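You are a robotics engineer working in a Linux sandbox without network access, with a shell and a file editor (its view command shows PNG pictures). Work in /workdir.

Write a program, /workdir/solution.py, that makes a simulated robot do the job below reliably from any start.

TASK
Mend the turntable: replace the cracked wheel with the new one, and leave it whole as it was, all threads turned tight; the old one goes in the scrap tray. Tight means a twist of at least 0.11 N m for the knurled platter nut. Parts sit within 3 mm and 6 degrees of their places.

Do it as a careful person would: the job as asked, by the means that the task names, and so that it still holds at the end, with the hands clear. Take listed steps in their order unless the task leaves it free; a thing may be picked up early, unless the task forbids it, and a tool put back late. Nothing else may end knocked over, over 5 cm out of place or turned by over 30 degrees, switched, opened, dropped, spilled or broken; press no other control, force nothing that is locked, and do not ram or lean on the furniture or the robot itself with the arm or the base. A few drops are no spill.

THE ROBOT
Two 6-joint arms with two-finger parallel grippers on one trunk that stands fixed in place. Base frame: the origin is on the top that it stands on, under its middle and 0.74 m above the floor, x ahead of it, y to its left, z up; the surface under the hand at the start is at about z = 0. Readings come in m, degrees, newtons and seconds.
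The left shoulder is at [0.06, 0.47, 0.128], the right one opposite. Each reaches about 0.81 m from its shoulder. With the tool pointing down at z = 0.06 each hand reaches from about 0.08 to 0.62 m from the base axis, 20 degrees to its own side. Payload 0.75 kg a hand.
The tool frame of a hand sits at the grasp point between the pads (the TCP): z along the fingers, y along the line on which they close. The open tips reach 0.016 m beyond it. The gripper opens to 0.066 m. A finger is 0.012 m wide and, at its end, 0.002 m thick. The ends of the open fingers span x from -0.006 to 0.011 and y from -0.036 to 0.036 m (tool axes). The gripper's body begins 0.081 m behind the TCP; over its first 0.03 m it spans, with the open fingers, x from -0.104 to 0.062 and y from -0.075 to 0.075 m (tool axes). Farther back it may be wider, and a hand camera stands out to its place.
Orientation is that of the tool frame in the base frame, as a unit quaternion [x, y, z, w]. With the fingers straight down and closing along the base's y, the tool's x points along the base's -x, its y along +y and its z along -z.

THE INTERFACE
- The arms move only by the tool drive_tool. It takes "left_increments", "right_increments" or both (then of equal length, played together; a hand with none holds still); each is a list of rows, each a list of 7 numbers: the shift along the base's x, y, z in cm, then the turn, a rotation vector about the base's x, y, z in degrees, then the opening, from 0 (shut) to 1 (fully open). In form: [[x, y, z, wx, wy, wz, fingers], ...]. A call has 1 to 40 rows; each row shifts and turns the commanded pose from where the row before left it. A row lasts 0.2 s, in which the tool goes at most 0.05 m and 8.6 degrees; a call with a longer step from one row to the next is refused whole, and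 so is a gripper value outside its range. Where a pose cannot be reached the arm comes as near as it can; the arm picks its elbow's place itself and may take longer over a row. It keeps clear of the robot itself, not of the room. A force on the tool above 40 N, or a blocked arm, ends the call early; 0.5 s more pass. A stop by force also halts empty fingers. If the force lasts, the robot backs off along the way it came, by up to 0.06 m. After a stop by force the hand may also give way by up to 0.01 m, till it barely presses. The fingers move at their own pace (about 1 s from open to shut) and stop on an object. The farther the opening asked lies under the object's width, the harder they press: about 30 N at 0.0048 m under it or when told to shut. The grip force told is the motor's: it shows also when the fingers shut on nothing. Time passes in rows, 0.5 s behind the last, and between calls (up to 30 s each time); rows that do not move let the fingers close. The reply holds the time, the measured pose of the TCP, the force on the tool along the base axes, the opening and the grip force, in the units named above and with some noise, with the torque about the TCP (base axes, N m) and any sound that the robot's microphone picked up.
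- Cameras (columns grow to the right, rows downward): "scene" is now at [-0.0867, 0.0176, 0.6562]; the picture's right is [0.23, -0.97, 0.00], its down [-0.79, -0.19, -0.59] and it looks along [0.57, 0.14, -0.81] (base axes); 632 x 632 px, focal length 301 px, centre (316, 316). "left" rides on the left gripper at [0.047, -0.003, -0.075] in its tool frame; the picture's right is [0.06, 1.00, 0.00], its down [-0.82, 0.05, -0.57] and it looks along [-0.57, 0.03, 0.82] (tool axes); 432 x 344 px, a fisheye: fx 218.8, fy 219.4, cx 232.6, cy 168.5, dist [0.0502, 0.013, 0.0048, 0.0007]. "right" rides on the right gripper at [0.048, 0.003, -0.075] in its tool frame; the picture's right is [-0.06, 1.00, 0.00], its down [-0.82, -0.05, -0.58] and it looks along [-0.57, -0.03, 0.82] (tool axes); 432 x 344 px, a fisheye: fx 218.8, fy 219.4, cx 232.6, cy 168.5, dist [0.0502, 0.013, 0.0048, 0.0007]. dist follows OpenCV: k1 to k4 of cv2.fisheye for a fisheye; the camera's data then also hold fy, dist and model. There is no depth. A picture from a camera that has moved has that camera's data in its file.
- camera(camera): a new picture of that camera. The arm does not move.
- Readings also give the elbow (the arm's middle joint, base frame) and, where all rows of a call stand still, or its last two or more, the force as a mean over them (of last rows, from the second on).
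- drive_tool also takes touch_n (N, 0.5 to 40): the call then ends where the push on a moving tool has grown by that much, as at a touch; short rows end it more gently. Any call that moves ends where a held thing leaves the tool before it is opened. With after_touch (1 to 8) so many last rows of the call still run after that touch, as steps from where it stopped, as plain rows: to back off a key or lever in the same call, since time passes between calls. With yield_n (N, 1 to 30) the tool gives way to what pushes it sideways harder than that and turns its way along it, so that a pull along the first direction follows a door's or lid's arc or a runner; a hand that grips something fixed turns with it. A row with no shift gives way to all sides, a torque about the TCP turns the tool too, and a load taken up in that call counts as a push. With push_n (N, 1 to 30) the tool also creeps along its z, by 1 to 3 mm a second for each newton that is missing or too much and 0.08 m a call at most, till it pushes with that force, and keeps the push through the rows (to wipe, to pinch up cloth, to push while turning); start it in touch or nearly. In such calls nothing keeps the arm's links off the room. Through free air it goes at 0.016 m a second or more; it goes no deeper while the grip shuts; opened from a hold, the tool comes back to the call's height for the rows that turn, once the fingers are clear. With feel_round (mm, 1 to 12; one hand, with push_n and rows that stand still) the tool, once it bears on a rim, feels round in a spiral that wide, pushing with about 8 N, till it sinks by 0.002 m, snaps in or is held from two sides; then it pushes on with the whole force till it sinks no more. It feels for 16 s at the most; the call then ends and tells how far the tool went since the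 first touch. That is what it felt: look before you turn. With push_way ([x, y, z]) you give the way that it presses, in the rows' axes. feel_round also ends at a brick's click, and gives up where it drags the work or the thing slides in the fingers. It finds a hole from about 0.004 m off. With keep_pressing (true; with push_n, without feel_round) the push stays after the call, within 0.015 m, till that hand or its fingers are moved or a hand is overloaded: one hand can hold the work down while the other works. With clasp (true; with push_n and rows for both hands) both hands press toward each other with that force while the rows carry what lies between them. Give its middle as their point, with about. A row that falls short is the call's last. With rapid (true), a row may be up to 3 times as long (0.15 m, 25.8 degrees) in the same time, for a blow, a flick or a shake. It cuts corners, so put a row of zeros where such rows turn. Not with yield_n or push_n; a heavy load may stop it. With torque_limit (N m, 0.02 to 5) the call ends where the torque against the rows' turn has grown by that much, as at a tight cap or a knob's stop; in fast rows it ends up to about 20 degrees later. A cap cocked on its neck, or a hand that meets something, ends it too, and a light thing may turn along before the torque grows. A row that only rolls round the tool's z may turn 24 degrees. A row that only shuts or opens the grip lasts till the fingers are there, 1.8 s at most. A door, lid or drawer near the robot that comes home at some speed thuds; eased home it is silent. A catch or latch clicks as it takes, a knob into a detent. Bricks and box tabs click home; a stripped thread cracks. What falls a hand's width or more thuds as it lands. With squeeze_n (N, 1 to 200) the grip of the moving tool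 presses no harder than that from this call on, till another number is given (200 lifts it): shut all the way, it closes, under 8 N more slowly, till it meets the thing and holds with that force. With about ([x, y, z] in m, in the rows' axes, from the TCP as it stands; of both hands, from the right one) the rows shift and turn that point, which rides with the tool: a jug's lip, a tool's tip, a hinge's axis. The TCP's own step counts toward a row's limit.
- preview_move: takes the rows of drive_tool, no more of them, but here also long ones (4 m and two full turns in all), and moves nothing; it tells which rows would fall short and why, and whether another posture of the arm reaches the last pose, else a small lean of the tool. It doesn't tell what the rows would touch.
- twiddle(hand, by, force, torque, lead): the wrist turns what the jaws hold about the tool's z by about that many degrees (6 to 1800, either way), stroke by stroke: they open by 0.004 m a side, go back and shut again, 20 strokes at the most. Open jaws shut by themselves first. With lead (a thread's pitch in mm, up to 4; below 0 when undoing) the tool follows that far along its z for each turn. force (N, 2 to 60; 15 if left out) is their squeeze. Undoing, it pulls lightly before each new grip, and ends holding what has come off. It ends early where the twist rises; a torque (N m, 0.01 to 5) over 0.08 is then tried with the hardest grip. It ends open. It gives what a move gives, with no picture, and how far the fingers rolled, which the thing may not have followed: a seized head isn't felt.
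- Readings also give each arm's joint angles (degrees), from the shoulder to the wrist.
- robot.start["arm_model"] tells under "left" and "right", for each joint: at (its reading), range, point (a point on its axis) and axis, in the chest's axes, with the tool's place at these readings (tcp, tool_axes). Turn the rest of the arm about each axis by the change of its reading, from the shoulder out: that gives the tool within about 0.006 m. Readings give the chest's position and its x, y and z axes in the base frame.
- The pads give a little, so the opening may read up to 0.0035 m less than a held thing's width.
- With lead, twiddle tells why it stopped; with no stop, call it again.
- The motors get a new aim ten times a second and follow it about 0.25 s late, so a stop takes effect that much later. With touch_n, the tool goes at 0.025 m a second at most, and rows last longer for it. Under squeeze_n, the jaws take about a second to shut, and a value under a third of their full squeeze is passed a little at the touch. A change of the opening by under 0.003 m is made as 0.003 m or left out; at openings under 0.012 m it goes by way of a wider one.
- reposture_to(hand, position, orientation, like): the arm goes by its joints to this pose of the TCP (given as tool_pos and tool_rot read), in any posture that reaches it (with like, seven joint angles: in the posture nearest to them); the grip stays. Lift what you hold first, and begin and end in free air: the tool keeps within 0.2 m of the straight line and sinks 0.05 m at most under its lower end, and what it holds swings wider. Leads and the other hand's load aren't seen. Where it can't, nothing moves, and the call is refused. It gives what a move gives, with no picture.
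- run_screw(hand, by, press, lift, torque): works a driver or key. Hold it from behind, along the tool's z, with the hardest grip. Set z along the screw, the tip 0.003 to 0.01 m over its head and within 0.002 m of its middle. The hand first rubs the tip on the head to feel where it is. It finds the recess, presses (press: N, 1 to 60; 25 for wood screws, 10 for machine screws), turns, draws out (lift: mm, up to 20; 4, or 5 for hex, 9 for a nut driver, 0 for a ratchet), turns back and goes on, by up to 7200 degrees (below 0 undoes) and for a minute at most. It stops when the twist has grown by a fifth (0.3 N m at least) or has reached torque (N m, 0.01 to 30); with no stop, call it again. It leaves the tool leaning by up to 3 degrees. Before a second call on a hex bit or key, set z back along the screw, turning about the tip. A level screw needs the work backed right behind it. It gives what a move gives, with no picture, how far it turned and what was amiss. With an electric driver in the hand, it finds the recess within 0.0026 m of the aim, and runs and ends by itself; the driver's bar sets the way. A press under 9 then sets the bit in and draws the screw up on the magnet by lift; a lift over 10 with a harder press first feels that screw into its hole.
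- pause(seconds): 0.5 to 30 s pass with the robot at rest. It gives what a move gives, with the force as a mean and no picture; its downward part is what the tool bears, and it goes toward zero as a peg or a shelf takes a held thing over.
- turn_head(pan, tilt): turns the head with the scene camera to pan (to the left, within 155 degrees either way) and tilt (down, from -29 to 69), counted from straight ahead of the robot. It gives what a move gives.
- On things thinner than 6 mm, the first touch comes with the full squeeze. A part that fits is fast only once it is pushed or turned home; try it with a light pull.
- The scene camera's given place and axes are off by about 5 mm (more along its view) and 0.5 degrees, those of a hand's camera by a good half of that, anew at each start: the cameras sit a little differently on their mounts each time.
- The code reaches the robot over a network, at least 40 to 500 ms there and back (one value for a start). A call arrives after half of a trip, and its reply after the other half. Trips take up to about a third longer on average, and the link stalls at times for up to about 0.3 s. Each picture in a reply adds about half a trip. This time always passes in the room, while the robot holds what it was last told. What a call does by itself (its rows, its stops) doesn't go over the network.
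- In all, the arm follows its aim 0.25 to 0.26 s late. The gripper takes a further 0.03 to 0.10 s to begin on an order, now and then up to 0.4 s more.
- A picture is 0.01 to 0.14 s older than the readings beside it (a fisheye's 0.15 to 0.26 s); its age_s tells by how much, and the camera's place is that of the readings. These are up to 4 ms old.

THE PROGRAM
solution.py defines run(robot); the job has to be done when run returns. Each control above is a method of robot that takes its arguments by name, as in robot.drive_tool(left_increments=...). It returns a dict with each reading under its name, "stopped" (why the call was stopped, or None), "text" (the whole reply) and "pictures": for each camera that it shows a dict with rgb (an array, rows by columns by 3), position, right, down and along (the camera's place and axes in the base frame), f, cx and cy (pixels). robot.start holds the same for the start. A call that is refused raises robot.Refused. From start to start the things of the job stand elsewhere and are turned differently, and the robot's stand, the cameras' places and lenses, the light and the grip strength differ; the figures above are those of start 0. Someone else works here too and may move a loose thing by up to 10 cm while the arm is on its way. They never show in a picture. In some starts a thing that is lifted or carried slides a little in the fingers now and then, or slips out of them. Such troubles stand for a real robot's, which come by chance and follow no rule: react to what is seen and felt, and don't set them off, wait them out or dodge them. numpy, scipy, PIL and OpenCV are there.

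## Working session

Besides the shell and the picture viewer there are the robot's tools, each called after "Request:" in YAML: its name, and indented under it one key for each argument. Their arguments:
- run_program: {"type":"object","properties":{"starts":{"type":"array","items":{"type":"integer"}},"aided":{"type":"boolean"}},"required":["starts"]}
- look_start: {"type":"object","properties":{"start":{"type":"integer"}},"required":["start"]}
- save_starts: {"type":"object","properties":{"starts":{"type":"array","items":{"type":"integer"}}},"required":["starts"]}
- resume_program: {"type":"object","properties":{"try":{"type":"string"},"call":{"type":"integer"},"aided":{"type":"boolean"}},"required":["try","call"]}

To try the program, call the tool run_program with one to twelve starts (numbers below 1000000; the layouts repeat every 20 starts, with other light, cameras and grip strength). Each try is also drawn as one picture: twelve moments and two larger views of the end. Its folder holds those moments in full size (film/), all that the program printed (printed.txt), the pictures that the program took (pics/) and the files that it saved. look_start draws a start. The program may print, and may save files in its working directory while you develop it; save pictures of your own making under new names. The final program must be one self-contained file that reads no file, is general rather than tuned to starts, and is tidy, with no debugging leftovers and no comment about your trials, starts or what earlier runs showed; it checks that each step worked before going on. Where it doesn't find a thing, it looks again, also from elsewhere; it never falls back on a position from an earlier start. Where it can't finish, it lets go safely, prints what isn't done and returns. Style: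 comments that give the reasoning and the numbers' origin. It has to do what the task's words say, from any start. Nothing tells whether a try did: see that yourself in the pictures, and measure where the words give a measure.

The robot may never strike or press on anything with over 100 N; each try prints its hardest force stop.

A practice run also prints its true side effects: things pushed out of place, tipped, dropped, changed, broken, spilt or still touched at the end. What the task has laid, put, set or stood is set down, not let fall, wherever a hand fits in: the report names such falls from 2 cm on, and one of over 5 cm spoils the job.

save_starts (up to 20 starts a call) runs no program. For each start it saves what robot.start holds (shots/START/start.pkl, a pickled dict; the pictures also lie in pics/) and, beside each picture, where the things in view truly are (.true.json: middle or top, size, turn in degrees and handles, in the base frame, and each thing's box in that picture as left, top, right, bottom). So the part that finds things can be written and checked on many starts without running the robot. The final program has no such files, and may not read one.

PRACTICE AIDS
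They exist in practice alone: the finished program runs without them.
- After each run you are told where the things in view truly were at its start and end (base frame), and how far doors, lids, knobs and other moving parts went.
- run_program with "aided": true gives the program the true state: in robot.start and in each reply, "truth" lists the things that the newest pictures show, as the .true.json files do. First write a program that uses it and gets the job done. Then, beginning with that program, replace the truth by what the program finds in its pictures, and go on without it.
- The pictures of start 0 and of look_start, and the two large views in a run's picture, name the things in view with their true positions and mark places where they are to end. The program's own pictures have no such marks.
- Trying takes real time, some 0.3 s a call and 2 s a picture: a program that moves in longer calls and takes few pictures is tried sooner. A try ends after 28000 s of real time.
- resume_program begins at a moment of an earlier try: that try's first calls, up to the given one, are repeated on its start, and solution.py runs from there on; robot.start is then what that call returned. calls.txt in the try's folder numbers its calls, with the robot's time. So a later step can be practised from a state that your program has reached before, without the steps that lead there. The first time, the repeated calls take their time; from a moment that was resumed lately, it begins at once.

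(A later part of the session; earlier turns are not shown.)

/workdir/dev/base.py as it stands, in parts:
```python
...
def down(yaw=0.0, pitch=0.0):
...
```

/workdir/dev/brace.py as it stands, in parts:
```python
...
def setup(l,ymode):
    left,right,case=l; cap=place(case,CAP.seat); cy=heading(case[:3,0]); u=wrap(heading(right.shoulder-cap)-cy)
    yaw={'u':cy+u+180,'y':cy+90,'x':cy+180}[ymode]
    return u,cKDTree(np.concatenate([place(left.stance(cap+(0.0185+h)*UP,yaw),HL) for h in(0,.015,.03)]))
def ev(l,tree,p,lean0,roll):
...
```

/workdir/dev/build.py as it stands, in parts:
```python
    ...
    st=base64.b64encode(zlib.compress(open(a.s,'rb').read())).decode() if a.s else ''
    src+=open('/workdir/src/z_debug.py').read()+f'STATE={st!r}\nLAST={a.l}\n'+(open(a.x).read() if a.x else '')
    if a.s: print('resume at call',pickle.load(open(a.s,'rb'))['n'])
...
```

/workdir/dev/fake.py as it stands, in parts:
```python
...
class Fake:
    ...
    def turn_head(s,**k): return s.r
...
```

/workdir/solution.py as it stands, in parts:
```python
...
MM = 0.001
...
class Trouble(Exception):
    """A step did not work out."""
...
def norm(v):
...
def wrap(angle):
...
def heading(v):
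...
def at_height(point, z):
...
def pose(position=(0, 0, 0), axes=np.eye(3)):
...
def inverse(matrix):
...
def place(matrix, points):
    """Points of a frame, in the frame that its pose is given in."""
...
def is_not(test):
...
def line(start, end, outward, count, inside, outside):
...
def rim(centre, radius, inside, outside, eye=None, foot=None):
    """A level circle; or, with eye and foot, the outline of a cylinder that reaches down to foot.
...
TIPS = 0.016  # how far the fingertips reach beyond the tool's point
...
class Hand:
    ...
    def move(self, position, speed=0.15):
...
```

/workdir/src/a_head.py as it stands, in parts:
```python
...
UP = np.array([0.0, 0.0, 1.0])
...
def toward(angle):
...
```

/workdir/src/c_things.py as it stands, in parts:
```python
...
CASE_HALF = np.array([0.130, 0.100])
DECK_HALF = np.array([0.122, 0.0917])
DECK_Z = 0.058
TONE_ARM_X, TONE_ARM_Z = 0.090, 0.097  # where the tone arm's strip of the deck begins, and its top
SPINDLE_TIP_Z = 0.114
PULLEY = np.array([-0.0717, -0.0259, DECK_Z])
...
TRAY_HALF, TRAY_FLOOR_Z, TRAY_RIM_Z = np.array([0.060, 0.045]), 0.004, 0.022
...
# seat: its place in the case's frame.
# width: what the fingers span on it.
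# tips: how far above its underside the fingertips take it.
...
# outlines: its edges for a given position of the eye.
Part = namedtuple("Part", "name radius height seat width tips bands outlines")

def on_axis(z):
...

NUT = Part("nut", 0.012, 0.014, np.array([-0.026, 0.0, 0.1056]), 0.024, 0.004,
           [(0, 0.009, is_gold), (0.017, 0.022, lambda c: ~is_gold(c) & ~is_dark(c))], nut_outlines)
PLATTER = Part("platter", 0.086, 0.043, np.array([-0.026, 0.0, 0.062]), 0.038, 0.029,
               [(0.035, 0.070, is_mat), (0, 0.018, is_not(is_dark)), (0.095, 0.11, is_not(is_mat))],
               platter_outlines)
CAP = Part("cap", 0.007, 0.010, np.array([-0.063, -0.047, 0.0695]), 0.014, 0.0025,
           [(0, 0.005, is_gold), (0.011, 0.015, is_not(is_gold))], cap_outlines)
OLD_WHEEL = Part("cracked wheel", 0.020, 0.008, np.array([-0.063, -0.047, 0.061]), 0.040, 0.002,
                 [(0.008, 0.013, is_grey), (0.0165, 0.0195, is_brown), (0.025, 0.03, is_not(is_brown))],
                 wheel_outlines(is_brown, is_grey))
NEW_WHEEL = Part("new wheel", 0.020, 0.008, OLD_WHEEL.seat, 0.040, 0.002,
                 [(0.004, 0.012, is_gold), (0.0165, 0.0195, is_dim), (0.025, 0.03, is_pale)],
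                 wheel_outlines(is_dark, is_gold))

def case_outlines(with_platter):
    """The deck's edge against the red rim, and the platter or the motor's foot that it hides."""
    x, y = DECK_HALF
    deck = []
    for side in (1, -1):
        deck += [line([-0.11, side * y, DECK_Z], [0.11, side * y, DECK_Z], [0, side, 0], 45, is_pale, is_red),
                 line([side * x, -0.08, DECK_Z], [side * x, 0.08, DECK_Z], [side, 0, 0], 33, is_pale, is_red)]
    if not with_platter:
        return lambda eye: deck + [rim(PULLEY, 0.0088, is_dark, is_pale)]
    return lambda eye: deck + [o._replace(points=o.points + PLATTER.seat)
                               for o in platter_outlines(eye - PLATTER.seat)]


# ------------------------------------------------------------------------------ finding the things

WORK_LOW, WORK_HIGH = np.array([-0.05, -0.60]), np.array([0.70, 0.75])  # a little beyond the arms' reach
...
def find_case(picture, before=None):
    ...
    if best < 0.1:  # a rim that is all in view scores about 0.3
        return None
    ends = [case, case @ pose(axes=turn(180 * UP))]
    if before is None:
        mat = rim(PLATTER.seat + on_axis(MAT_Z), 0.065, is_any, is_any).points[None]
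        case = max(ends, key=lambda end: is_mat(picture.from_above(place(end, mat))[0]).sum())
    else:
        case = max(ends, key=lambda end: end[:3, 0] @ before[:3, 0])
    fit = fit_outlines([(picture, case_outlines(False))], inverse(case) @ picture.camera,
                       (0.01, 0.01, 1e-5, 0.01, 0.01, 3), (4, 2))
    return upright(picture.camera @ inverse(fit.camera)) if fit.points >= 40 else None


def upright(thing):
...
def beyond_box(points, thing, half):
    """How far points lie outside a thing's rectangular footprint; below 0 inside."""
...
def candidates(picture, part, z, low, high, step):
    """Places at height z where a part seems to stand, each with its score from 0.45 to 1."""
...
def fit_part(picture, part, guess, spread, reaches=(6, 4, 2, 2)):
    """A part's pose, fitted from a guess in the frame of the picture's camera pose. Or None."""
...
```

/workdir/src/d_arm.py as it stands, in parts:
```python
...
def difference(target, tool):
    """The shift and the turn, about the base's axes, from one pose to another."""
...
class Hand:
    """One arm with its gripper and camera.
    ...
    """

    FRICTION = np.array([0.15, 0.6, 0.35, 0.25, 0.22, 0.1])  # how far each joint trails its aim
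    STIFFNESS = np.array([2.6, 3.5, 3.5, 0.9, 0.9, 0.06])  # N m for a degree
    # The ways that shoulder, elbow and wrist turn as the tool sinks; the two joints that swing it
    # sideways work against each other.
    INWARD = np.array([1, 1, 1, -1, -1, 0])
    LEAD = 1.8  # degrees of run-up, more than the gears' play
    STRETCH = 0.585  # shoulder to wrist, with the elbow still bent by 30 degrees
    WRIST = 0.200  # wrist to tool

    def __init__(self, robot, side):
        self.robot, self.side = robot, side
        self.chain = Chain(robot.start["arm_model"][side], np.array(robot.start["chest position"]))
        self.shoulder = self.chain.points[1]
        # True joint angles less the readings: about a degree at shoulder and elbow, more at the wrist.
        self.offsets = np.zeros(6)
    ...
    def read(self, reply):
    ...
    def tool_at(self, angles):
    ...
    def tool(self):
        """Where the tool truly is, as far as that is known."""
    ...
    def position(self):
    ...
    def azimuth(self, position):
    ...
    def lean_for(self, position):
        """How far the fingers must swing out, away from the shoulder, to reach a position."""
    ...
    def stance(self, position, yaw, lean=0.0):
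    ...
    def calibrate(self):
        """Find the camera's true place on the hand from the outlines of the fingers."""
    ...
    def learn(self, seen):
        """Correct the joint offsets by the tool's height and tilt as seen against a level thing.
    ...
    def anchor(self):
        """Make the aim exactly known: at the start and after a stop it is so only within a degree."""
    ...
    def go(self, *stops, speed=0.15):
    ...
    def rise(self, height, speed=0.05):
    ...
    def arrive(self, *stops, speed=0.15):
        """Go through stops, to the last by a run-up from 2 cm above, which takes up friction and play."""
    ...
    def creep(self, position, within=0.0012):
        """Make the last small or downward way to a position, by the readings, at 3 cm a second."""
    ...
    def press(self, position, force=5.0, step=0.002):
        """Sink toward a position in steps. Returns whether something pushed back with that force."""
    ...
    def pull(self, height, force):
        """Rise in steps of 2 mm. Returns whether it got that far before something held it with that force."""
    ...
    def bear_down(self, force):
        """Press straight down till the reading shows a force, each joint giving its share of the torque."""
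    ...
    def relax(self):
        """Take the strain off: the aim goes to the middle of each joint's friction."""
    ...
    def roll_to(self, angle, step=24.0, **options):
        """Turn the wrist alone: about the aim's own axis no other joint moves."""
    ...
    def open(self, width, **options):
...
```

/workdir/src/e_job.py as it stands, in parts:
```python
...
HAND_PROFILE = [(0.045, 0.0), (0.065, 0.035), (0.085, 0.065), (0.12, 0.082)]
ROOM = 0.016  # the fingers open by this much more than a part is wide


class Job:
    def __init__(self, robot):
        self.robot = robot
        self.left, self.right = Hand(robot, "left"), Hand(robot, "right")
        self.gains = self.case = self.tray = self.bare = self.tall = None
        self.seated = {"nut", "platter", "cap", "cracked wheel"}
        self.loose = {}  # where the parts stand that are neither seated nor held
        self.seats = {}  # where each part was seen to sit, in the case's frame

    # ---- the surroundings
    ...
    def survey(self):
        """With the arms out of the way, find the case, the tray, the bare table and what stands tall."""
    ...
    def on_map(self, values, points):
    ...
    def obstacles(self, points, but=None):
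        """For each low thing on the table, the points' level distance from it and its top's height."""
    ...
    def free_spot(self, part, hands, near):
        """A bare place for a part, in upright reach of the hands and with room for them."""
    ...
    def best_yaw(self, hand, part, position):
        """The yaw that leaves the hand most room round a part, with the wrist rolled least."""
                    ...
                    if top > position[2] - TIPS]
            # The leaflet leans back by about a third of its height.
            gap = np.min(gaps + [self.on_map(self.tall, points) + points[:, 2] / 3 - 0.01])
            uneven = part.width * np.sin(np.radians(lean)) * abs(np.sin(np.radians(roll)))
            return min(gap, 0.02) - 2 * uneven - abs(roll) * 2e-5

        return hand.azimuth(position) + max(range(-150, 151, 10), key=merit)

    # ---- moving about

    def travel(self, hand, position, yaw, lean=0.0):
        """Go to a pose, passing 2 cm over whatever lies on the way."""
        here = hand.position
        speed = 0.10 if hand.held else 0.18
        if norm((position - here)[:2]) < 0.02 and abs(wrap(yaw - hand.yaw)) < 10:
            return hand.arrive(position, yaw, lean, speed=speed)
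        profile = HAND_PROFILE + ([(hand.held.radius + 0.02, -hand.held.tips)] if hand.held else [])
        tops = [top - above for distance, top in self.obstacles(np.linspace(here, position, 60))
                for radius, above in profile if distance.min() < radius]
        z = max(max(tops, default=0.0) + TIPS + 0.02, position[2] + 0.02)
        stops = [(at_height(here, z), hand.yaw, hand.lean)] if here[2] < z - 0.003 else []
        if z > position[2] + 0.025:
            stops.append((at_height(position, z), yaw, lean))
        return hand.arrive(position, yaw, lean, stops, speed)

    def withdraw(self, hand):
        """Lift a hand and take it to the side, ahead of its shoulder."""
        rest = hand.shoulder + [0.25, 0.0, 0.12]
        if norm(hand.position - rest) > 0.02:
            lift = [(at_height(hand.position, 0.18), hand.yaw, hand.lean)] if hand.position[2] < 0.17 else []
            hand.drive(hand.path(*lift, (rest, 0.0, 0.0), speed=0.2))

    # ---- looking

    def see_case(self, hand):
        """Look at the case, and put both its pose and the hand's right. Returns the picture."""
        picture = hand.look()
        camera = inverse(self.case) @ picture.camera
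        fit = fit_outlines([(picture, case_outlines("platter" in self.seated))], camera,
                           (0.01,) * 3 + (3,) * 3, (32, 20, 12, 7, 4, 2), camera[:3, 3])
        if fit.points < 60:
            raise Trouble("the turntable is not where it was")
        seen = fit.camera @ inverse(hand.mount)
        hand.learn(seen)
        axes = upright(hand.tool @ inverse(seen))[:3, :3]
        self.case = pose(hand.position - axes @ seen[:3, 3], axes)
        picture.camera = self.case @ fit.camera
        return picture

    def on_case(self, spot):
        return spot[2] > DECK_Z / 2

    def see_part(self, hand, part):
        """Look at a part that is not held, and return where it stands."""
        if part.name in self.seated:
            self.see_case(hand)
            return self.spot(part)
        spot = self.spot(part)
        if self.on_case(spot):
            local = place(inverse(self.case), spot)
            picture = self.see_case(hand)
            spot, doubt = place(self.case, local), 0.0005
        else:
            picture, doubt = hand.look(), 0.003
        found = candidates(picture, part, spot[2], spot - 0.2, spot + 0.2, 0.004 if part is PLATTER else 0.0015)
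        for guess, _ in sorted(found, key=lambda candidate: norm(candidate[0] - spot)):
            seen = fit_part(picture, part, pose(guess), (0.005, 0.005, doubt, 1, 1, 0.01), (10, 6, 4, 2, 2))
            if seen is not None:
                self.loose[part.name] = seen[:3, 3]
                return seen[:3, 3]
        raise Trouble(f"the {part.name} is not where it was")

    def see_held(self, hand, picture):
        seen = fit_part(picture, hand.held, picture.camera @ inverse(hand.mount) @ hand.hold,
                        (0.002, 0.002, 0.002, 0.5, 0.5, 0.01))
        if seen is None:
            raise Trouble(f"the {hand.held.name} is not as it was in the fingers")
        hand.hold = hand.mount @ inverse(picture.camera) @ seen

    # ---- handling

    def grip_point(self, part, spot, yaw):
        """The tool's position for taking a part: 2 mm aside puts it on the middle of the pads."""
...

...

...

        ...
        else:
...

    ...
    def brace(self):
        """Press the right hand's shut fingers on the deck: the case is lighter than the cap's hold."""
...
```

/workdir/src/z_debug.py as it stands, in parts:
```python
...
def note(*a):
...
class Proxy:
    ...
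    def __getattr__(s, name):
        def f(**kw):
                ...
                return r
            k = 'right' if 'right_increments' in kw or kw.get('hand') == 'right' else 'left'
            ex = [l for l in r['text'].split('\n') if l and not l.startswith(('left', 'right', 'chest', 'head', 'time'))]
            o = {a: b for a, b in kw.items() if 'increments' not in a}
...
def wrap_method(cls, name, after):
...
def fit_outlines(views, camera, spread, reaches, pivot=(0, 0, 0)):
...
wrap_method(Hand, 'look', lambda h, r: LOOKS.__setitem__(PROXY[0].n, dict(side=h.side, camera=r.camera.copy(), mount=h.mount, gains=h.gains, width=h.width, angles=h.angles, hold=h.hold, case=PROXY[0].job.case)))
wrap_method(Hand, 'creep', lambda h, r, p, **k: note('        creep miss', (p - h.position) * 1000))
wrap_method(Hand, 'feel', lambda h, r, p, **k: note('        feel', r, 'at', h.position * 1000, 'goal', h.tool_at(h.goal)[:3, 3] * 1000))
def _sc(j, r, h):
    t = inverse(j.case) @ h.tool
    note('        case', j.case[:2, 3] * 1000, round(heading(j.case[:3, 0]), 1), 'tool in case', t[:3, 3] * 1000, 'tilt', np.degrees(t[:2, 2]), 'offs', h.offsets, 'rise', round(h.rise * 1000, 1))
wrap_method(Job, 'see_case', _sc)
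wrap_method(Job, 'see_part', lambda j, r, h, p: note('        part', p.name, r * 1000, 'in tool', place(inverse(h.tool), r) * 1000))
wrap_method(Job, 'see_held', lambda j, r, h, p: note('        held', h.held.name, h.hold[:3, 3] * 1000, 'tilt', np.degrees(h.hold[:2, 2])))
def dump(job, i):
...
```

```bash
cd /workdir && python3 - <<'EOF'
s=open('src/z_debug.py').read()
s=s.replace("            k = 'right' if","            if 'time' not in r:\n                note(f'{s.n:4d}', name, r['text']); return r\n            k = 'right' if")
s=s.replace("""wrap_method(Hand, 'feel', lambda h, r, p, **k: note('        feel', r, 'at', h.position * 1000, 'goal', h.tool_at(h.goal)[:3, 3] * 1000))""",
"""wrap_method(Hand, 'press', lambda h, r, *a, **k: note('        press', r, 'at', h.position * 1000, 'goal', h.tool_at(h.goal)[:3, 3] * 1000))
wrap_method(Hand, 'pull', lambda h, r, *a, **k: note('        pull', r, 'at', h.position * 1000, 'goal', h.tool_at(h.goal)[:3, 3] * 1000))""")
s=s.replace("'rise', round(h.rise * 1000, 1)","'shift', h.shift * 1000")
s=s.replace("lambda h, r, p, **k: note('        creep","lambda h, r, p, *a, **k: note('        creep")
open('src/z_debug.py','w').write(s)
EOF
cat > dev/x_self.py <<'EOF'
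def extra(job):
    R = job.robot; l, r = job.left, job.right
    for h in (l, r): h.anchor()
    tip = np.array([0.27, 0.12, 0.16]); az = r.azimuth(tip)
    l.go((np.array([0.25, 0.36, 0.19]), l.azimuth(np.array([0.25, 0.36, 0.19])), 0))
    l.open(0.03); r.open(0)
    for lean, roll in ((35, 0), (45, 0), (30, 90), (30, -90)):
        S = r.stance(tip, az + roll, lean); r.go((tip - S[:3, :3] @ [0.003, 0, TIPS], az + roll, lean))
        for side in (0, 40, -40):
            for yaw in (az, az - 90):
                res = []
                for d in (0.15, 0.13, 0.115, 0.10, 0.085, 0.07):
                    T = l.stance(tip + d * toward(az + side) + 0.035 * UP, yaw)
                    step = difference(T, l.aim)
                    t = R.preview_move(left_increments=[[float(v) for v in step * [100, 100, 100, 1, 1, 1]] + [l.opening]])['text']
                    res.append((d, t))
                print('lean', lean, 'roll', roll, 'side', side, 'yaw', round(yaw - az))
                for d, t in res: print('     ', d, t[:200])
EOF
python3 dev/build.py -l 0 -x dev/x_self.py
```

```text
(no output)
```

Request:
run_program:
  starts: [5]
  aided: true

```text
start 5: the program ran to its end; ended at 42 s after 153 calls; force stops 0; side effects: none; picture: runs/010_start5/film.png
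truly, at the start (base frame, m): turntable case middle [0.26, 0.121, 0.057], turned -85.0 degrees; new wheel middle [0.261, -0.193, 0.004], turned -26.0 degrees; platter middle [0.257, 0.147, 0.084], turned -85.0 degrees; knurled platter nut middle [0.257, 0.147, 0.113], turned -85.0 degrees; scrap tray top [0.431, -0.101, 0.004], turned -90.0 degrees; scrap tray middle [0.431, -0.101, 0.011], turned -90.0 degrees; service leaflet middle [0.651, 0.155, 0.133], turned -82.0 degrees
truly, at the end (base frame, m): turntable case middle [0.26, 0.121, 0.057], turned -85.0 degrees; new wheel middle [0.261, -0.193, 0.004], turned -26.0 degrees; platter middle [0.257, 0.147, 0.084], turned -85.0 degrees; knurled platter nut middle [0.257, 0.147, 0.113], turned -85.0 degrees; scrap tray top [0.431, -0.101, 0.004], turned -90.0 degrees; scrap tray middle [0.431, -0.101, 0.011], turned -90.0 degrees; service leaflet middle [0.651, 0.155, 0.133], turned -82.0 degrees
.15 every row is in reach
      0.13 every row is in reach
      0.115 every row is in reach
      0.1 every row is in reach
      0.085 every row is in reach
      0.07 every row is in reach
lean 30 roll 90 side 40 yaw 0
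      0.15 every row is in reach
      0.13 every row is in reach
      0.115 every row is in reach
      0.1 every row is in reach
      0.085 every row is in reach
      0.07 every row is in reach
lean 30 roll 90 side 40 yaw -90
      0.15 every row is in reach
      0.13 every row is in reach
      0.115 every row is in reach
      0.1 every row is in reach
      0.085 every row is in reach
      0.07 every row is in reach
lean 30 roll 90 side -40 yaw 0
      0.15 every row is in reach
      0.13 every row is in reach
      0.115 every row is in reach
      0.1 every row is in reach
      0.085 every row is in reach
      0.07 every row is in reach
lean 30 roll 90 side -40 yaw -90
      0.15 every row is in reach
      0.13 every row is in reach
      0.115 every row is in reach
      0.1 every row is in reach
      0.085 every row is in reach
      0.07 every row is in reach
lean 30 roll -90 side 0 yaw 0
      0.15 every row is in reach
      0.13 every row is in reach
      0.115 every row is in reach
      0.1 every row is in reach
      0.085 every row is in reach
      0.07 every row is in reach
lean 30 roll -90 side 0 yaw -90
      0.15 every row is in reach
      0.13 every row is in reach
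      0.115 every row is in reach
      0.1 every row is in reach
      0.085 every row is in reach
      0.07 every row is in reach
lean 30 roll -90 side 40 yaw 0
      0.15 every row is in reach
      0.13 every row is in reach
      0.115 every row is in reach
      0.1 every row is in reach
      0.085 every row is in reach
      0.07 every row is in reach
lean 30 roll -90 side 40 yaw -90
      0.15 every row is in reach
      0.13 every row is in reach
      0.115 every row is in reach
      0.1 every row is in reach
      0.085 every row is in reach
      0.07 every row is in reach
lean 30 roll -90 side -40 yaw 0
      0.15 every row is in reach
      0.13 every row is in reach
      0.115 every row is in reach
      0.1 every row is in reach
      0.085 every row is in reach
      0.07 every row is in reach
lean 30 roll -90 side -40 yaw -90
      0.15 every row is in reach
      0.13 every row is in reach
      0.115 every row is in reach
      0.1 every row is in reach
      0.085 every row is in reach
      0.07 every row is in reach
```

```bash
cd /workdir && grep -v "every row is in reach" runs/010_start5/printed.txt | cut -c1-250 | head -50; python3 dev/mont.py $(ls runs/010_start5/film/* | tail -6) -c 3 -s 2 -k 220 120 440 300
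```

```text
lean 35 roll 0 side 0 yaw 0
lean 35 roll 0 side 0 yaw -90
lean 35 roll 0 side 40 yaw 0
lean 35 roll 0 side 40 yaw -90
lean 35 roll 0 side -40 yaw 0
lean 35 roll 0 side -40 yaw -90
lean 45 roll 0 side 0 yaw 0
lean 45 roll 0 side 0 yaw -90
lean 45 roll 0 side 40 yaw 0
lean 45 roll 0 side 40 yaw -90
lean 45 roll 0 side -40 yaw 0
lean 45 roll 0 side -40 yaw -90
lean 30 roll 90 side 0 yaw 0
lean 30 roll 90 side 0 yaw -90
lean 30 roll 90 side 40 yaw 0
lean 30 roll 90 side 40 yaw -90
lean 30 roll 90 side -40 yaw 0
lean 30 roll 90 side -40 yaw -90
lean 30 roll -90 side 0 yaw 0
lean 30 roll -90 side 0 yaw -90
lean 30 roll -90 side 40 yaw 0
lean 30 roll -90 side 40 yaw -90
lean 30 roll -90 side -40 yaw 0
lean 30 roll -90 side -40 yaw -90
```

View /workdir/pics/m.png

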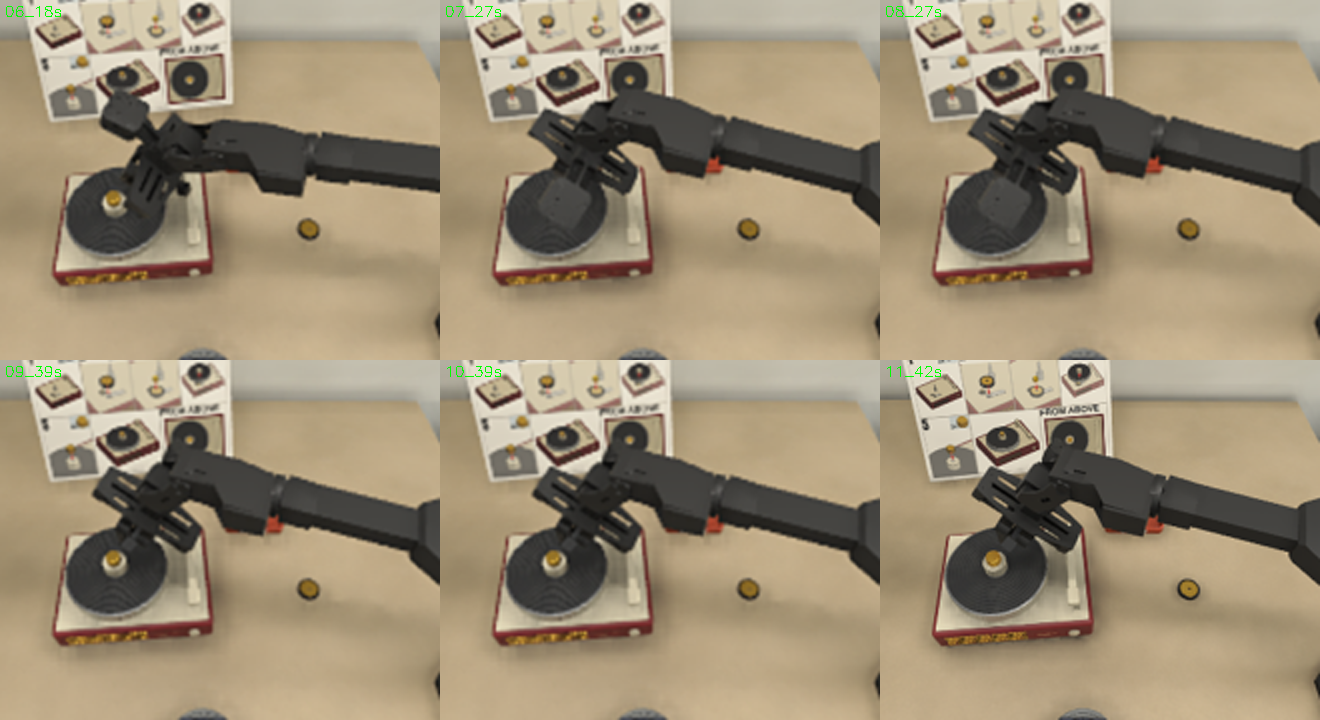

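```bash
cd /workdir && cat > dev/brace2.py <<'EOF'
__name__='x'; exec(open('/workdir/dev/brace.py').read().replace("for h in(0,.015,.03)","for h in(0,.01,.02)"))
Hand.STRETCH=0.598
S=[setup(l,'u') for l in L]; out=[]
for lean in (30,35,38):
  for dist in (.10,.105,.11,.115):
    for lo,hi in((-15,40),(-15,25),(-10,45),(-15,-15),(0,30),(-15,10)):
        X=np.array([ev(l,s[1],(CAP.seat+dist*toward(np.clip(s[0],lo,hi)))[:2],lean,0) for l,s in zip(L,S)])
        out.append((min(X[:,1].min()/2,X[:,2].min()),lean,dist,lo,hi,np.sort(X[:,1])[:3],np.sort(X[:,2])[:4],X[:,0].max()))
for o in sorted(out,key=lambda o:-o[0])[:8]: print(o)
out=[]
for lean in (30,33,35,38):
  for x in (30,35,40,45,50):
    for y in (-75,-55,-35,-15,5,25):
        X=np.array([ev(l,s[1],(x/1000,y/1000),lean,0) for l,s in zip(L,S)])
        out.append((min(X[:,1].min()/2,X[:,2].min()),lean,x,y,np.sort(X[:,1])[:3],np.sort(X[:,2])[:4],X[:,0].max()))
for o in sorted(out,key=lambda o:-o[0])[:8]: print(o)
EOF
time python3 dev/brace2.py | sed 's/np.float64//g; s/array//g'
```

```text
((0.0), 30, 0.1, -15, 40, ([0.07, 0.65, 1.15]), ([0.  , 3.93, 4.73, 7.68]), (45.0))
((0.0), 30, 0.1, -15, 25, ([0.07, 0.65, 1.15]), ([0.  , 3.93, 4.73, 7.68]), (45.0))
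((0.0), 30, 0.1, -10, 45, ([0.42, 0.7 , 0.73]), ([0.  , 1.92, 4.73, 6.37]), (45.0))
((0.0), 30, 0.1, -15, -15, ([0.07, 0.41, 0.65]), ([0.  , 0.62, 3.81, 3.93]), (53.75))
((0.0), 30, 0.1, 0, 30, ([0.39, 0.72, 0.99]), ([0.  , 0.  , 3.66, 4.32]), (45.0))
((0.0), 30, 0.1, -15, 10, ([0.07, 0.65, 1.15]), ([0.  , 0.81, 3.93, 6.46]), (46.0))
((0.0), 30, 0.105, -15, 40, ([0.88, 1.16, 1.19]), ([0.  , 0.82, 3.  , 5.44]), (43.25))
((0.0), 30, 0.105, -15, 25, ([0.88, 1.16, 1.19]), ([0.  , 0.82, 3.  , 5.44]), (43.25))
((0.0), 30, 30, -75, ([0.57, 0.64, 0.94]), ([0.  , 0.  , 1.7 , 6.82]), (55.5))
((0.0), 30, 30, -55, ([0.27, 0.6 , 0.69]), ([0.  , 0.  , 5.17, 8.24]), (51.75))
((0.0), 30, 30, -35, ([0.46, 0.49, 0.64]), ([0.  , 2.95, 2.95, 5.87]), (48.5))
((0.0), 30, 30, -15, ([0.19, 0.41, 0.67]), ([0., 0., 0., 0.]), (45.75))
((0.0), 30, 30, 5, ([0.34, 0.47, 0.67]), ([0.  , 0.  , 0.  , 0.24]), (48.5))
((0.0), 30, 30, 25, ([0.76, 1.2 , 1.29]), ([0.  , 0.  , 0.  , 2.17]), (52.5))
((0.0), 30, 35, -75, ([0.59, 0.87, 0.88]), ([0.  , 0.62, 3.39, 3.46]), (53.75))
((0.0), 30, 35, -55, ([0.63, 0.94, 1.03]), ([0.  , 0.  , 0.93, 5.25]), (50.0))
real	0m11.648s
user	0m11.584s
sys	0m0.142s
```

```bash
cd /workdir && sed -i 's/min(X\[:,1\].min()\/2,X\[:,2\].min())/min(X[:,1].min()\/2.5,np.sort(X[:,2])[1:4].mean())/; s/(30,35,38)/(33,35,38,41)/; s/(30,33,35,38)/(33,35,38,41)/; s/(.10,.105,.11,.115)/(.095,.10,.105,.11,.115)/' dev/brace2.py && cat >> dev/brace2.py <<'EOF'
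far=int(np.argmax([ev(l,s[1],(.03,0),30,0)[0] for l,s in zip(L,S)])); print(far,S[far][0])
for y in range(-55,66,20): print(y,[tuple(np.round(ev(L[far],S[far][1],(x/1000,y/1000),30,0)).astype(int).tolist()) for x in range(10,61,10)])
EOF
python3 dev/brace2.py | sed 's/np.float64//g; s/array//g'
```

```text
((3.0015161674685467), 33, 0.115, -15, 40, ([9.51, 9.57, 9.92]), ([0.  , 2.62, 3.19, 3.19]), (40.0))
((3.0015161674685467), 33, 0.115, -15, 25, ([9.51, 9.57, 9.8 ]), ([0.  , 2.62, 3.19, 3.19]), (40.0))
((2.961775142432685), 33, 0.115, -10, 45, ([ 9.85, 10.44, 11.19]), ([0.  , 2.62, 3.13, 3.13]), (40.0))
((2.9380216660394978), 33, 0.115, -15, 10, ([9.51, 9.52, 9.57]), ([0.  , 2.43, 3.19, 3.19]), (41.0))
((2.1636058505873264), 33, 0.11, -10, 45, ([5.41, 7.11, 7.7 ]), ([0.  , 1.47, 3.19, 3.19]), (41.5))
((1.9269450787272369), 33, 0.11, -15, 40, ([4.82, 4.88, 5.46]), ([0.  , 1.47, 3.19, 3.19]), (41.5))
((1.9269450787272369), 33, 0.11, -15, 25, ([4.82, 4.88, 5.26]), ([0.  , 1.47, 3.19, 3.19]), (41.5))
((1.9251037664889743), 33, 0.11, -15, 10, ([4.81, 4.82, 4.88]), ([0.  , 1.28, 3.19, 3.19]), (42.75))
((1.7381357023443922), 33, 50, -75, ([ 4.35, 10.98, 10.99]), ([0.  , 0.  , 3.19, 3.19]), (48.5))
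((1.712354417736077), 33, 50, -35, ([4.28, 4.55, 8.66]), ([0.  , 1.08, 1.66, 3.19]), (42.25))
((1.4698981956689297), 35, 50, -35, ([ 4.41,  4.7 , 12.74]), ([0.  , 1.08, 1.66, 1.66]), (42.25))
((1.1095059528991822), 35, 45, -55, ([3.81, 3.99, 7.18]), ([0.  , 0.  , 1.66, 1.66]), (46.75))
((1.1095059528991822), 35, 50, -75, ([ 4.22, 15.18, 15.26]), ([0.  , 0.  , 1.66, 1.66]), (48.5))
((1.1095059528991822), 35, 50, -55, ([ 5.27,  5.98, 11.11]), ([0.  , 0.  , 1.66, 1.66]), (45.25))
((1.098684770096828), 33, 45, -55, ([2.75, 3.13, 3.44]), ([0.  , 0.  , 2.24, 3.19]), (46.75))
((1.0449310407615922), 35, 50, -15, ([ 5.49,  9.97, 10.1 ]), ([0.  , 0.  , 1.47, 1.66]), (39.5))
17 -25.235834440443284
-55 [(44, 2, 3), (41, 2, 4), (38, 4, 5), (36, 6, 1), (33, 7, 3), (30, 12, 0)]
-35 [(47, 3, 0), (44, 6, 0), (41, 11, 3), (38, 16, 0), (36, 21, 1), (33, 27, 0)]
-15 [(51, 18, 0), (48, 23, 0), (45, 28, 0), (42, 33, 0), (39, 36, 0), (36, 38, 0)]
5 [(55, 32, 0), (52, 33, 0), (48, 34, 0), (45, 34, 0), (42, 36, 0), (40, 38, 0)]
25 [(60, 35, 0), (56, 35, 0), (52, 35, 0), (49, 36, 0), (46, 39, 0), (44, 43, 0)]
45 [(91, 50, 0), (91, 50, 0), (57, 42, 0), (54, 45, 0), (50, 49, 0), (48, 50, 0)]
65 [(91, 50, 0), (91, 50, 0), (91, 50, 0), (59, 50, 0), (55, 50, 0), (52, 50, 0)]
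```

```bash
cd /workdir && python3 - <<'EOF'
s=open('src/c_things.py').read()
s=s.replace("TONE_ARM_X, TONE_ARM_Z = 0.090, 0.097","TONE_ARM_X, TONE_ARM_Z = 0.089, 0.091")
s=s.replace('''# width: what the fingers span on it.''','''# depth: how far it slides down its pin to get there.
# width: what the fingers span on it.''').replace('"name radius height seat width tips bands outlines"','"name radius height seat depth width tips bands outlines"')
s=s.replace("0.1056]), 0.024, 0.004,","0.1056]), 0.0085, 0.024, 0.006,").replace("0.062]), 0.038, 0.029,","0.062]), 0.052, 0.038, 0.029,").replace("0.0695]), 0.014, 0.0025,","0.0695]), 0.009, 0.014, 0.0025,").replace("0.061]), 0.040, 0.002,","0.061]), 0.017, 0.040, 0.002,").replace("OLD_WHEEL.seat, 0.040, 0.002,","OLD_WHEEL.seat, 0.017, 0.040, 0.002,")
a=s.index('def case_outlines'); b=s.index('# ------------------------------------------------------------------------------ finding')
s=s[:a]+'''def rectangle(half, z, inside, outside):
    """A level rectangle's sides, short of its rounded corners, with a point every 5 mm."""
    outlines = []
    for k, outward in enumerate(([1, 0, 0], [0, 1, 0], [-1, 0, 0], [0, -1, 0])):
        middle, reach = np.array(outward) * half[k % 2] + on_axis(z), half[1 - k % 2] - 0.012
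        along = reach * np.cross(UP, outward)
        outlines.append(line(middle - along, middle + along, outward, int(reach / 0.0025), inside, outside))
    return outlines


def case_outlines(part):
    """The deck's edge against the red rim, and a seated part, or else the motor's foot."""
    deck = rectangle(DECK_HALF, DECK_Z, is_pale, is_red)
    if part is None:
        return lambda eye: deck + [rim(PULLEY, 0.0088, is_dark, is_pale)]
    return lambda eye: deck + [o._replace(points=o.points + part.seat) for o in part.outlines(eye - part.seat)]


def tray_outlines(eye):
    return rectangle(TRAY_HALF, TRAY_RIM_Z, is_red, is_not(is_red))


'''+s[b:]
s=s.replace("case_outlines(False)","case_outlines(None)")
open('src/c_things.py','w').write(s)

s=open('src/d_arm.py').read()
s=s.replace("STRETCH = 0.585  # shoulder to wrist, with the elbow still bent by 30 degrees","STRETCH = 0.595  # shoulder to wrist, with the elbow still bent by 22 degrees")
open('src/d_arm.py','w').write(s)

s=open('src/e_job.py').read()
a=s.index('    # ---- moving about')
s=s[:a].replace("        self.seats = {}  # where each part was seen to sit, in the case's frame\n","").replace("ROOM = 0.016  # the fingers open by this much more than a part is wide\n","ROOM = 0.016  # the fingers open by this much more than a part is wide\nSTROKE = 162  # the wrist's roll to either side; its end stops are at 175\n")+'''    # ---- moving about

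    def travel(self, hand, position, yaw):
        """Go to a pose, passing 2 cm over whatever lies on the way."""
        here, stops = hand.position, []
        if norm((position - here)[:2]) > 0.02 or abs(wrap(yaw - hand.yaw)) > 10:
            profile = HAND_PROFILE + ([(hand.held.radius + 0.02, -hand.held.tips)] if hand.held else [])
            tops = [top - above for distance, top in self.obstacles(np.linspace(here, position, 60))
                    for radius, above in profile if distance.min() < radius]
            z = max(max(tops, default=0.0) + TIPS + 0.02, position[2] + 0.02)
            if here[2] < z - 0.003:
                stops.append((at_height(here, z), hand.yaw, hand.lean))
            if z > position[2] + 0.025:
                stops.append((at_height(position, z), yaw, 0.0))
        hand.arrive(*stops, (position, yaw, 0.0), speed=0.10 if hand.held else 0.18)

    def withdraw(self, hand):
        """Lift a hand and take it to the side, ahead of its shoulder."""
        rest = hand.shoulder + [0.25, 0.0, 0.12]
        if norm(hand.position - rest) > 0.02:
            lift = [(at_height(hand.position, 0.16), hand.yaw, hand.lean)] if hand.position[2] < 0.15 else []
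            hand.go(*lift, (rest, 0.0, 0.0), speed=0.2)

    # ---- looking

    def see_case(self, hand):
        """Look at the case, and put the hand's idea of its own pose right by it. Returns the picture."""
        picture = hand.look()
        camera = inverse(self.case) @ picture.camera
        top = next((part for part in (PLATTER, OLD_WHEEL, NEW_WHEEL) if part.name in self.seated), None)
        fit = fit_outlines([(picture, case_outlines(top))], camera,
                           (0.01,) * 3 + (3,) * 3, (32, 20, 12, 7, 4, 2), camera[:3, 3])
        if fit.points < 45:
            raise Trouble("the turntable is not where it was")
        seen = fit.camera @ inverse(hand.mount)
        hand.learn(seen)
        self.case[:3, :3] = upright(hand.tool @ inverse(seen))[:3, :3]
        # Arm and scene camera agree within 15 mm; anything beyond that is the case's own move.
        shift = hand.shift + place(self.case, seen[:3, 3]) - hand.position
        hand.shift = at_height(np.clip(shift, -0.015, 0.015), shift[2])
        self.case[:3, 3] += hand.shift - shift
        picture.camera = self.case @ fit.camera
        return picture

    def on_case(self, spot):
        return spot[2] > DECK_Z / 2

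    def see_part(self, hand, part):
        """Look at a part that is not held, and return where it stands."""
        if part.name in self.seated:
            self.see_case(hand)
            return self.spot(part)
        spot = self.spot(part)
        picture, doubt = (self.see_case(hand), 0.0005) if self.on_case(spot) else (hand.look(), 0.003)
        found = candidates(picture, part, spot[2], spot - 0.2, spot + 0.2, 0.004 if part is PLATTER else 0.0015)
        for guess, _ in sorted(found, key=lambda candidate: norm(candidate[0] - spot)):
            seen = fit_part(picture, part, pose(guess), (0.005, 0.005, doubt, 1, 1, 0.01), (10, 6, 4, 2, 2))
            if seen is not None:
                self.loose[part.name] = seen[:3, 3]
                return seen[:3, 3]
        raise Trouble(f"the {part.name} is not where it was")

    def see_held(self, hand, picture):
        seen = fit_part(picture, hand.held, picture.camera @ inverse(hand.mount) @ hand.hold,
                        (0.002, 0.002, 0.002, 0.5, 0.5, 0.01))
        if seen is None:
            raise Trouble(f"the {hand.held.name} is not as it was in the fingers")
        hand.hold = hand.mount @ inverse(picture.camera) @ seen

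    def see_tray(self, hand):
        picture = hand.look()
        fit = fit_outlines([(picture, tray_outlines)], inverse(self.tray) @ picture.camera,
                           (0.015, 0.015, 0.002, 0.5, 0.5, 6), (36, 20, 10, 5, 2))
        if fit.points < 35:
            raise Trouble("the tray is not where it was")
        self.tray = upright(picture.camera @ inverse(fit.camera))

    # ---- handling

    def grip_point(self, part, spot, yaw):
        """The tool's position for taking a part: 2 mm aside puts it on the middle of the pads."""
        return spot + (part.tips + TIPS) * UP + (0.0005 if part is NUT else 0.002) * toward(yaw)

    def seat_yaw(self, part):
        """At the pin, fingers that close along the case stay clear of the motor's pulley."""
        azimuth = self.left.azimuth(place(self.case, part.seat))
        if part in (NUT, PLATTER):
            return azimuth
        return min(heading(self.case[:3, 1]) + np.array([0, 180]), key=lambda yaw: abs(wrap(yaw - azimuth)))

    def reach_round(self, hand, part, yaw=None):
        """Bring the open fingers round a part, looking as they come nearer."""
        hand.open(part.width + ROOM)
        over = (part.height - part.tips + 0.012) * UP
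        spot, chosen = self.spot(part), yaw is not None
        for look in range(6):
            if not chosen and norm((spot - hand.position)[:2]) > 0.02 or yaw is None:
                yaw = self.best_yaw(hand, part, self.grip_point(part, spot, 0))
            self.travel(hand, self.grip_point(part, spot, yaw) + over + (0.015 * UP if look == 0 else 0), yaw)
            spot = self.see_part(hand, part)
            aim = self.grip_point(part, spot, yaw)
            if norm((aim - hand.position)[:2]) < 0.003 and hand.tool[2, 2] < -np.cos(np.radians(1 + hand.lean_for(aim))):
                break
        hand.creep(aim + 0.004 * UP)
        spot = self.see_part(hand, part)
        hand.creep(self.grip_point(part, spot, yaw), within=0.0008)
        return spot

    def grip(self, hand, part, spot):
        hand.open(0)
        if abs(hand.width - part.width + 0.0015) > 0.003:
            raise Trouble(f"the fingers missed the {part.name}")
        hand.held, hand.hold = part, inverse(hand.tool) @ pose(spot)
        hand.hold[1, 3] = 0.0  # the fingers centre it

    def lifted(self, hand):
        """Note that a part has left its place, and see that it is in the fingers."""
        self.seated.discard(hand.held.name)
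        self.loose.pop(hand.held.name, None)
        self.see_held(hand, hand.look())

    def take(self, hand, part):
        seated = part.name in self.seated
        self.grip(hand, part, self.reach_round(hand, part, self.seat_yaw(part) if seated else None))
        hand.rise(0.012 + part.depth * seated)
        self.lifted(hand)

    def over(self, hand, spot, yaw):
        """The tool's position that puts the held part on a spot."""
        near = abs(wrap(yaw - hand.yaw)) < 5 and norm((spot - hand.position)[:2]) < 0.02
        return spot - (hand.tool if near else hand.stance(spot + TIPS * UP, yaw))[:3, :3] @ hand.hold[:3, 3]

    def let_go(self, hand):
        part = hand.held
        hand.relax()
        hand.open(part.width + ROOM)
        hand.held = None
        hand.rise(part.height - part.tips + 0.015)

    def set_down(self, hand, spot, yaw=None):
        part = hand.held
        if yaw is None:
            yaw = self.best_yaw(hand, part, self.grip_point(part, spot, 0))
        aim = self.over(hand, spot, yaw)
        self.travel(hand, aim + 0.008 * UP, yaw)
        if not hand.press(aim - 0.015 * UP):
            raise Trouble(f"nothing takes the {part.name}'s weight")
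        self.loose[part.name] = at_height(place(hand.tool, hand.hold[:3, 3]), spot[2])
        self.let_go(hand)

    def proud(self):
        """How far the part in the left hand stands above its seat."""
        return place(self.left.tool, self.left.hold[:3, 3])[2] - self.left.held.seat[2]

    def slide_on(self):
        """Line the left hand's part up with its pin, and lower it till something stops it."""
        hand, part = self.left, self.left.held
        yaw = self.seat_yaw(part)

        def aim(above):
            return self.over(hand, place(self.case, part.seat) + above * UP, yaw)

        def look():
            self.see_held(hand, hand.look() if part is PLATTER else self.see_case(hand))

        for _ in range(5):
            self.travel(hand, aim(part.depth + 0.015), yaw)
            look()
            if norm((aim(0) - hand.position)[:2]) < 0.002:
                break
        hand.creep(aim(part.depth + 0.005), within=0.0008)
        look()
        hand.creep(aim(part.depth + 0.001), within=0.0005)
        hand.press(aim(-0.008))
        look()

    # ---- the steps

    def prepare(self):
        self.robot.turn_head(pan=10, tilt=56)
        picture = self.survey()
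        for hand in (self.left, self.right):
            hand.anchor()
            hand.calibrate()
        found = [c for c in candidates(picture, NEW_WHEEL, 0.0, WORK_LOW, WORK_HIGH, 0.002)
                 if self.on_map(self.tall, c[0][None])[0] > 0.01 and beyond_box(c[0], self.case, CASE_HALF) > 0.01]
        if found:
            self.loose[NEW_WHEEL.name] = max(found, key=lambda c: c[1])[0]

    def plan(self):
        middle = place(self.case, PLATTER.seat)
        self.platter_spot = self.free_spot(PLATTER, [self.left], self.left.shoulder + [0.28, 0.0, 0.0])
        self.loose[PLATTER.name] = self.platter_spot
        seated, self.seated = self.seated, set()
        self.nut_spot = self.free_spot(NUT, [self.left], (middle + self.left.shoulder) / 2)
        self.seated = seated
        del self.loose[PLATTER.name]

    def remove_nut(self):
        hand = self.left
        self.travel(hand, self.spot(NUT) + 0.075 * UP, self.seat_yaw(NUT))
        self.see_case(hand)
        spot = self.reach_round(hand, NUT, self.seat_yaw(NUT))
        for stroke in range(14):
            hand.roll_to(-STROKE)
            self.grip(hand, NUT, spot)
            hand.roll_to(STROKE)
            spot = spot + 2 * STROKE / 360 * MM * UP
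            if stroke >= 6:
                hand.hold = inverse(hand.tool) @ pose(spot)
                if hand.pull(0.008, 6):
                    self.lifted(hand)
                    return self.set_down(hand, self.nut_spot)
                hand.relax()
            hand.open(NUT.width + 0.010)
            hand.held = None
        raise Trouble("the nut does not come off")

    def remove_platter(self):
        self.take(self.left, PLATTER)
        self.set_down(self.left, self.platter_spot, self.left.azimuth(self.platter_spot))

    def brace_pose(self, back, up):
        """A pose of the right hand with its fingertips near the place where it holds the case down."""
        hand, cap = self.right, place(self.case, CAP.seat)
        side = np.clip(wrap(heading(hand.shoulder - cap) - heading(self.case[:3, 0])), -12, 40)
        tip = place(self.case, at_height(CAP.seat, DECK_Z) + 0.115 * toward(side))
        yaw = hand.azimuth(tip)
        lean = max(33.0, hand.lean_for(tip + 0.01 * UP))
        return tip - hand.stance(tip, yaw, lean)[:3, :3] @ [0.008, 0, TIPS] - back * toward(yaw) + up * UP, yaw, lean

    def remove_cap(self):
        """The case is lighter than the cap's hold, so the right hand presses it down meanwhile."""
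        left, right = self.left, self.right
        yaw = right.azimuth(self.case[:3, 3])
        self.travel(right, self.case[:3, 3] - 0.13 * toward(yaw) + 0.19 * UP, yaw)
        self.see_case(right)
        right.go(self.brace_pose(0.07, 0.06))
        right.open(0)
        self.grip(left, CAP, self.reach_round(left, CAP, right.azimuth(self.spot(CAP))))
        right.go(self.brace_pose(0.02, 0.05), self.brace_pose(0.0, 0.03), self.brace_pose(0.0, 0.008), speed=0.08)
        if not right.press(self.brace_pose(0.0, -0.015)[0]):
            raise Trouble("the right hand does not meet the deck")
        right.bear_down(31)
        freed = left.pull(0.012, 27)
        right.relax()
        right.go(self.brace_pose(0.0, 0.03), self.brace_pose(0.02, 0.05), self.brace_pose(0.07, 0.07), speed=0.08)
        self.withdraw(right)
        if not freed:
            raise Trouble("the cap does not come off")
        self.lifted(left)
        self.set_down(left, place(self.case, [-0.085, 0.05, DECK_Z]))

    def reaches(self, hand, spot):
        return norm((spot - hand.shoulder)[:2]) < 0.56

    def hand_over(self, giver, taker):
        part = giver.held
        self.set_down(giver, self.free_spot(part, [giver, taker], np.array([0.30, 0.0, 0.0])))
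        self.withdraw(giver)
        self.take(taker, part)

    def scrap_wheel(self):
        hand = self.left
        self.take(hand, OLD_WHEEL)
        if not self.reaches(hand, self.tray[:3, 3]):
            self.hand_over(hand, self.right)
            hand = self.right
        yaw = hand.azimuth(self.tray[:3, 3])
        yaw = min(heading(self.tray[:3, 1]) + np.array([0, 180]), key=lambda y: abs(wrap(y - yaw)))
        self.travel(hand, self.tray[:3, 3] + 0.09 * UP, yaw)
        self.see_tray(hand)
        self.set_down(hand, at_height(self.tray[:3, 3], TRAY_FLOOR_Z), yaw)

    def fit_wheel(self):
        if self.reaches(self.left, self.spot(NEW_WHEEL)):
            self.withdraw(self.right)
            self.take(self.left, NEW_WHEEL)
        else:
            self.withdraw(self.left)
            self.take(self.right, NEW_WHEEL)
            self.hand_over(self.right, self.left)
        self.slide_on()
        if self.proud() > 0.002:
            raise Trouble("the new wheel does not go down its pin")
        self.let_go(self.left)
        self.seated.add(NEW_WHEEL.name)

    def fit_cap(self):
        hand = self.left
        self.take(hand, CAP)
        self.slide_on()
        hand.bear_down(31)
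        self.see_held(hand, self.see_case(hand))
        self.let_go(hand)
        self.seated.add(CAP.name)
        self.see_case(hand)

    def fit_platter(self):
        hand = self.left
        spot = place(self.case, PLATTER.seat) + (PLATTER.depth + 0.015) * UP
        for _ in range(2):
            self.travel(hand, self.grip_point(PLATTER, spot, self.seat_yaw(PLATTER)), self.seat_yaw(PLATTER))
            self.see_case(hand)
        self.take(hand, PLATTER)
        self.slide_on()
        if self.proud() > 0.003:
            raise Trouble("the platter does not go down its spindle")
        self.let_go(hand)
        self.seated.add(PLATTER.name)

    def place_nut(self):
        self.take(self.left, NUT)
        self.slide_on()

    def steps(self):
        return [self.prepare, self.plan, self.remove_nut, self.remove_platter, self.remove_cap, self.scrap_wheel,
                self.fit_wheel, self.fit_cap, self.fit_platter, self.place_nut]

'''
open('src/e_job.py','w').write(s)
s=open('src/z_debug.py').read()
s=s.replace("'tilt', np.degrees(h.hold[:2, 2])))","'tilt', np.degrees(h.hold[:2, 2]), 'off seat', (place(inverse(j.case) @ h.tool, h.hold[:3, 3]) - h.held.seat) * 1000))")
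s=s.replace("""ex = [l for l in""","""ex = [l[:150] for l in""")
open('src/z_debug.py','w').write(s)
EOF
cat > dev/tr.sh <<'EOF'
#!/bin/bash
# tr.sh run start from to : compact trace between step numbers
sed -n "/===== $3 /,/===== ${4:-99} /p" /workdir/runs/$1_start$2/trace.txt | sed -E 's/_run_code\///; s/ +/ /g; s/\[ /[/g; s/ \]/]/g; s/, /,/g' | cut -c1-${W:-200}
EOF
chmod +x dev/tr.sh; python3 dev/build.py && python3 -m pyflakes solution.py 2>/dev/null | head
```

```text
(no output)
```

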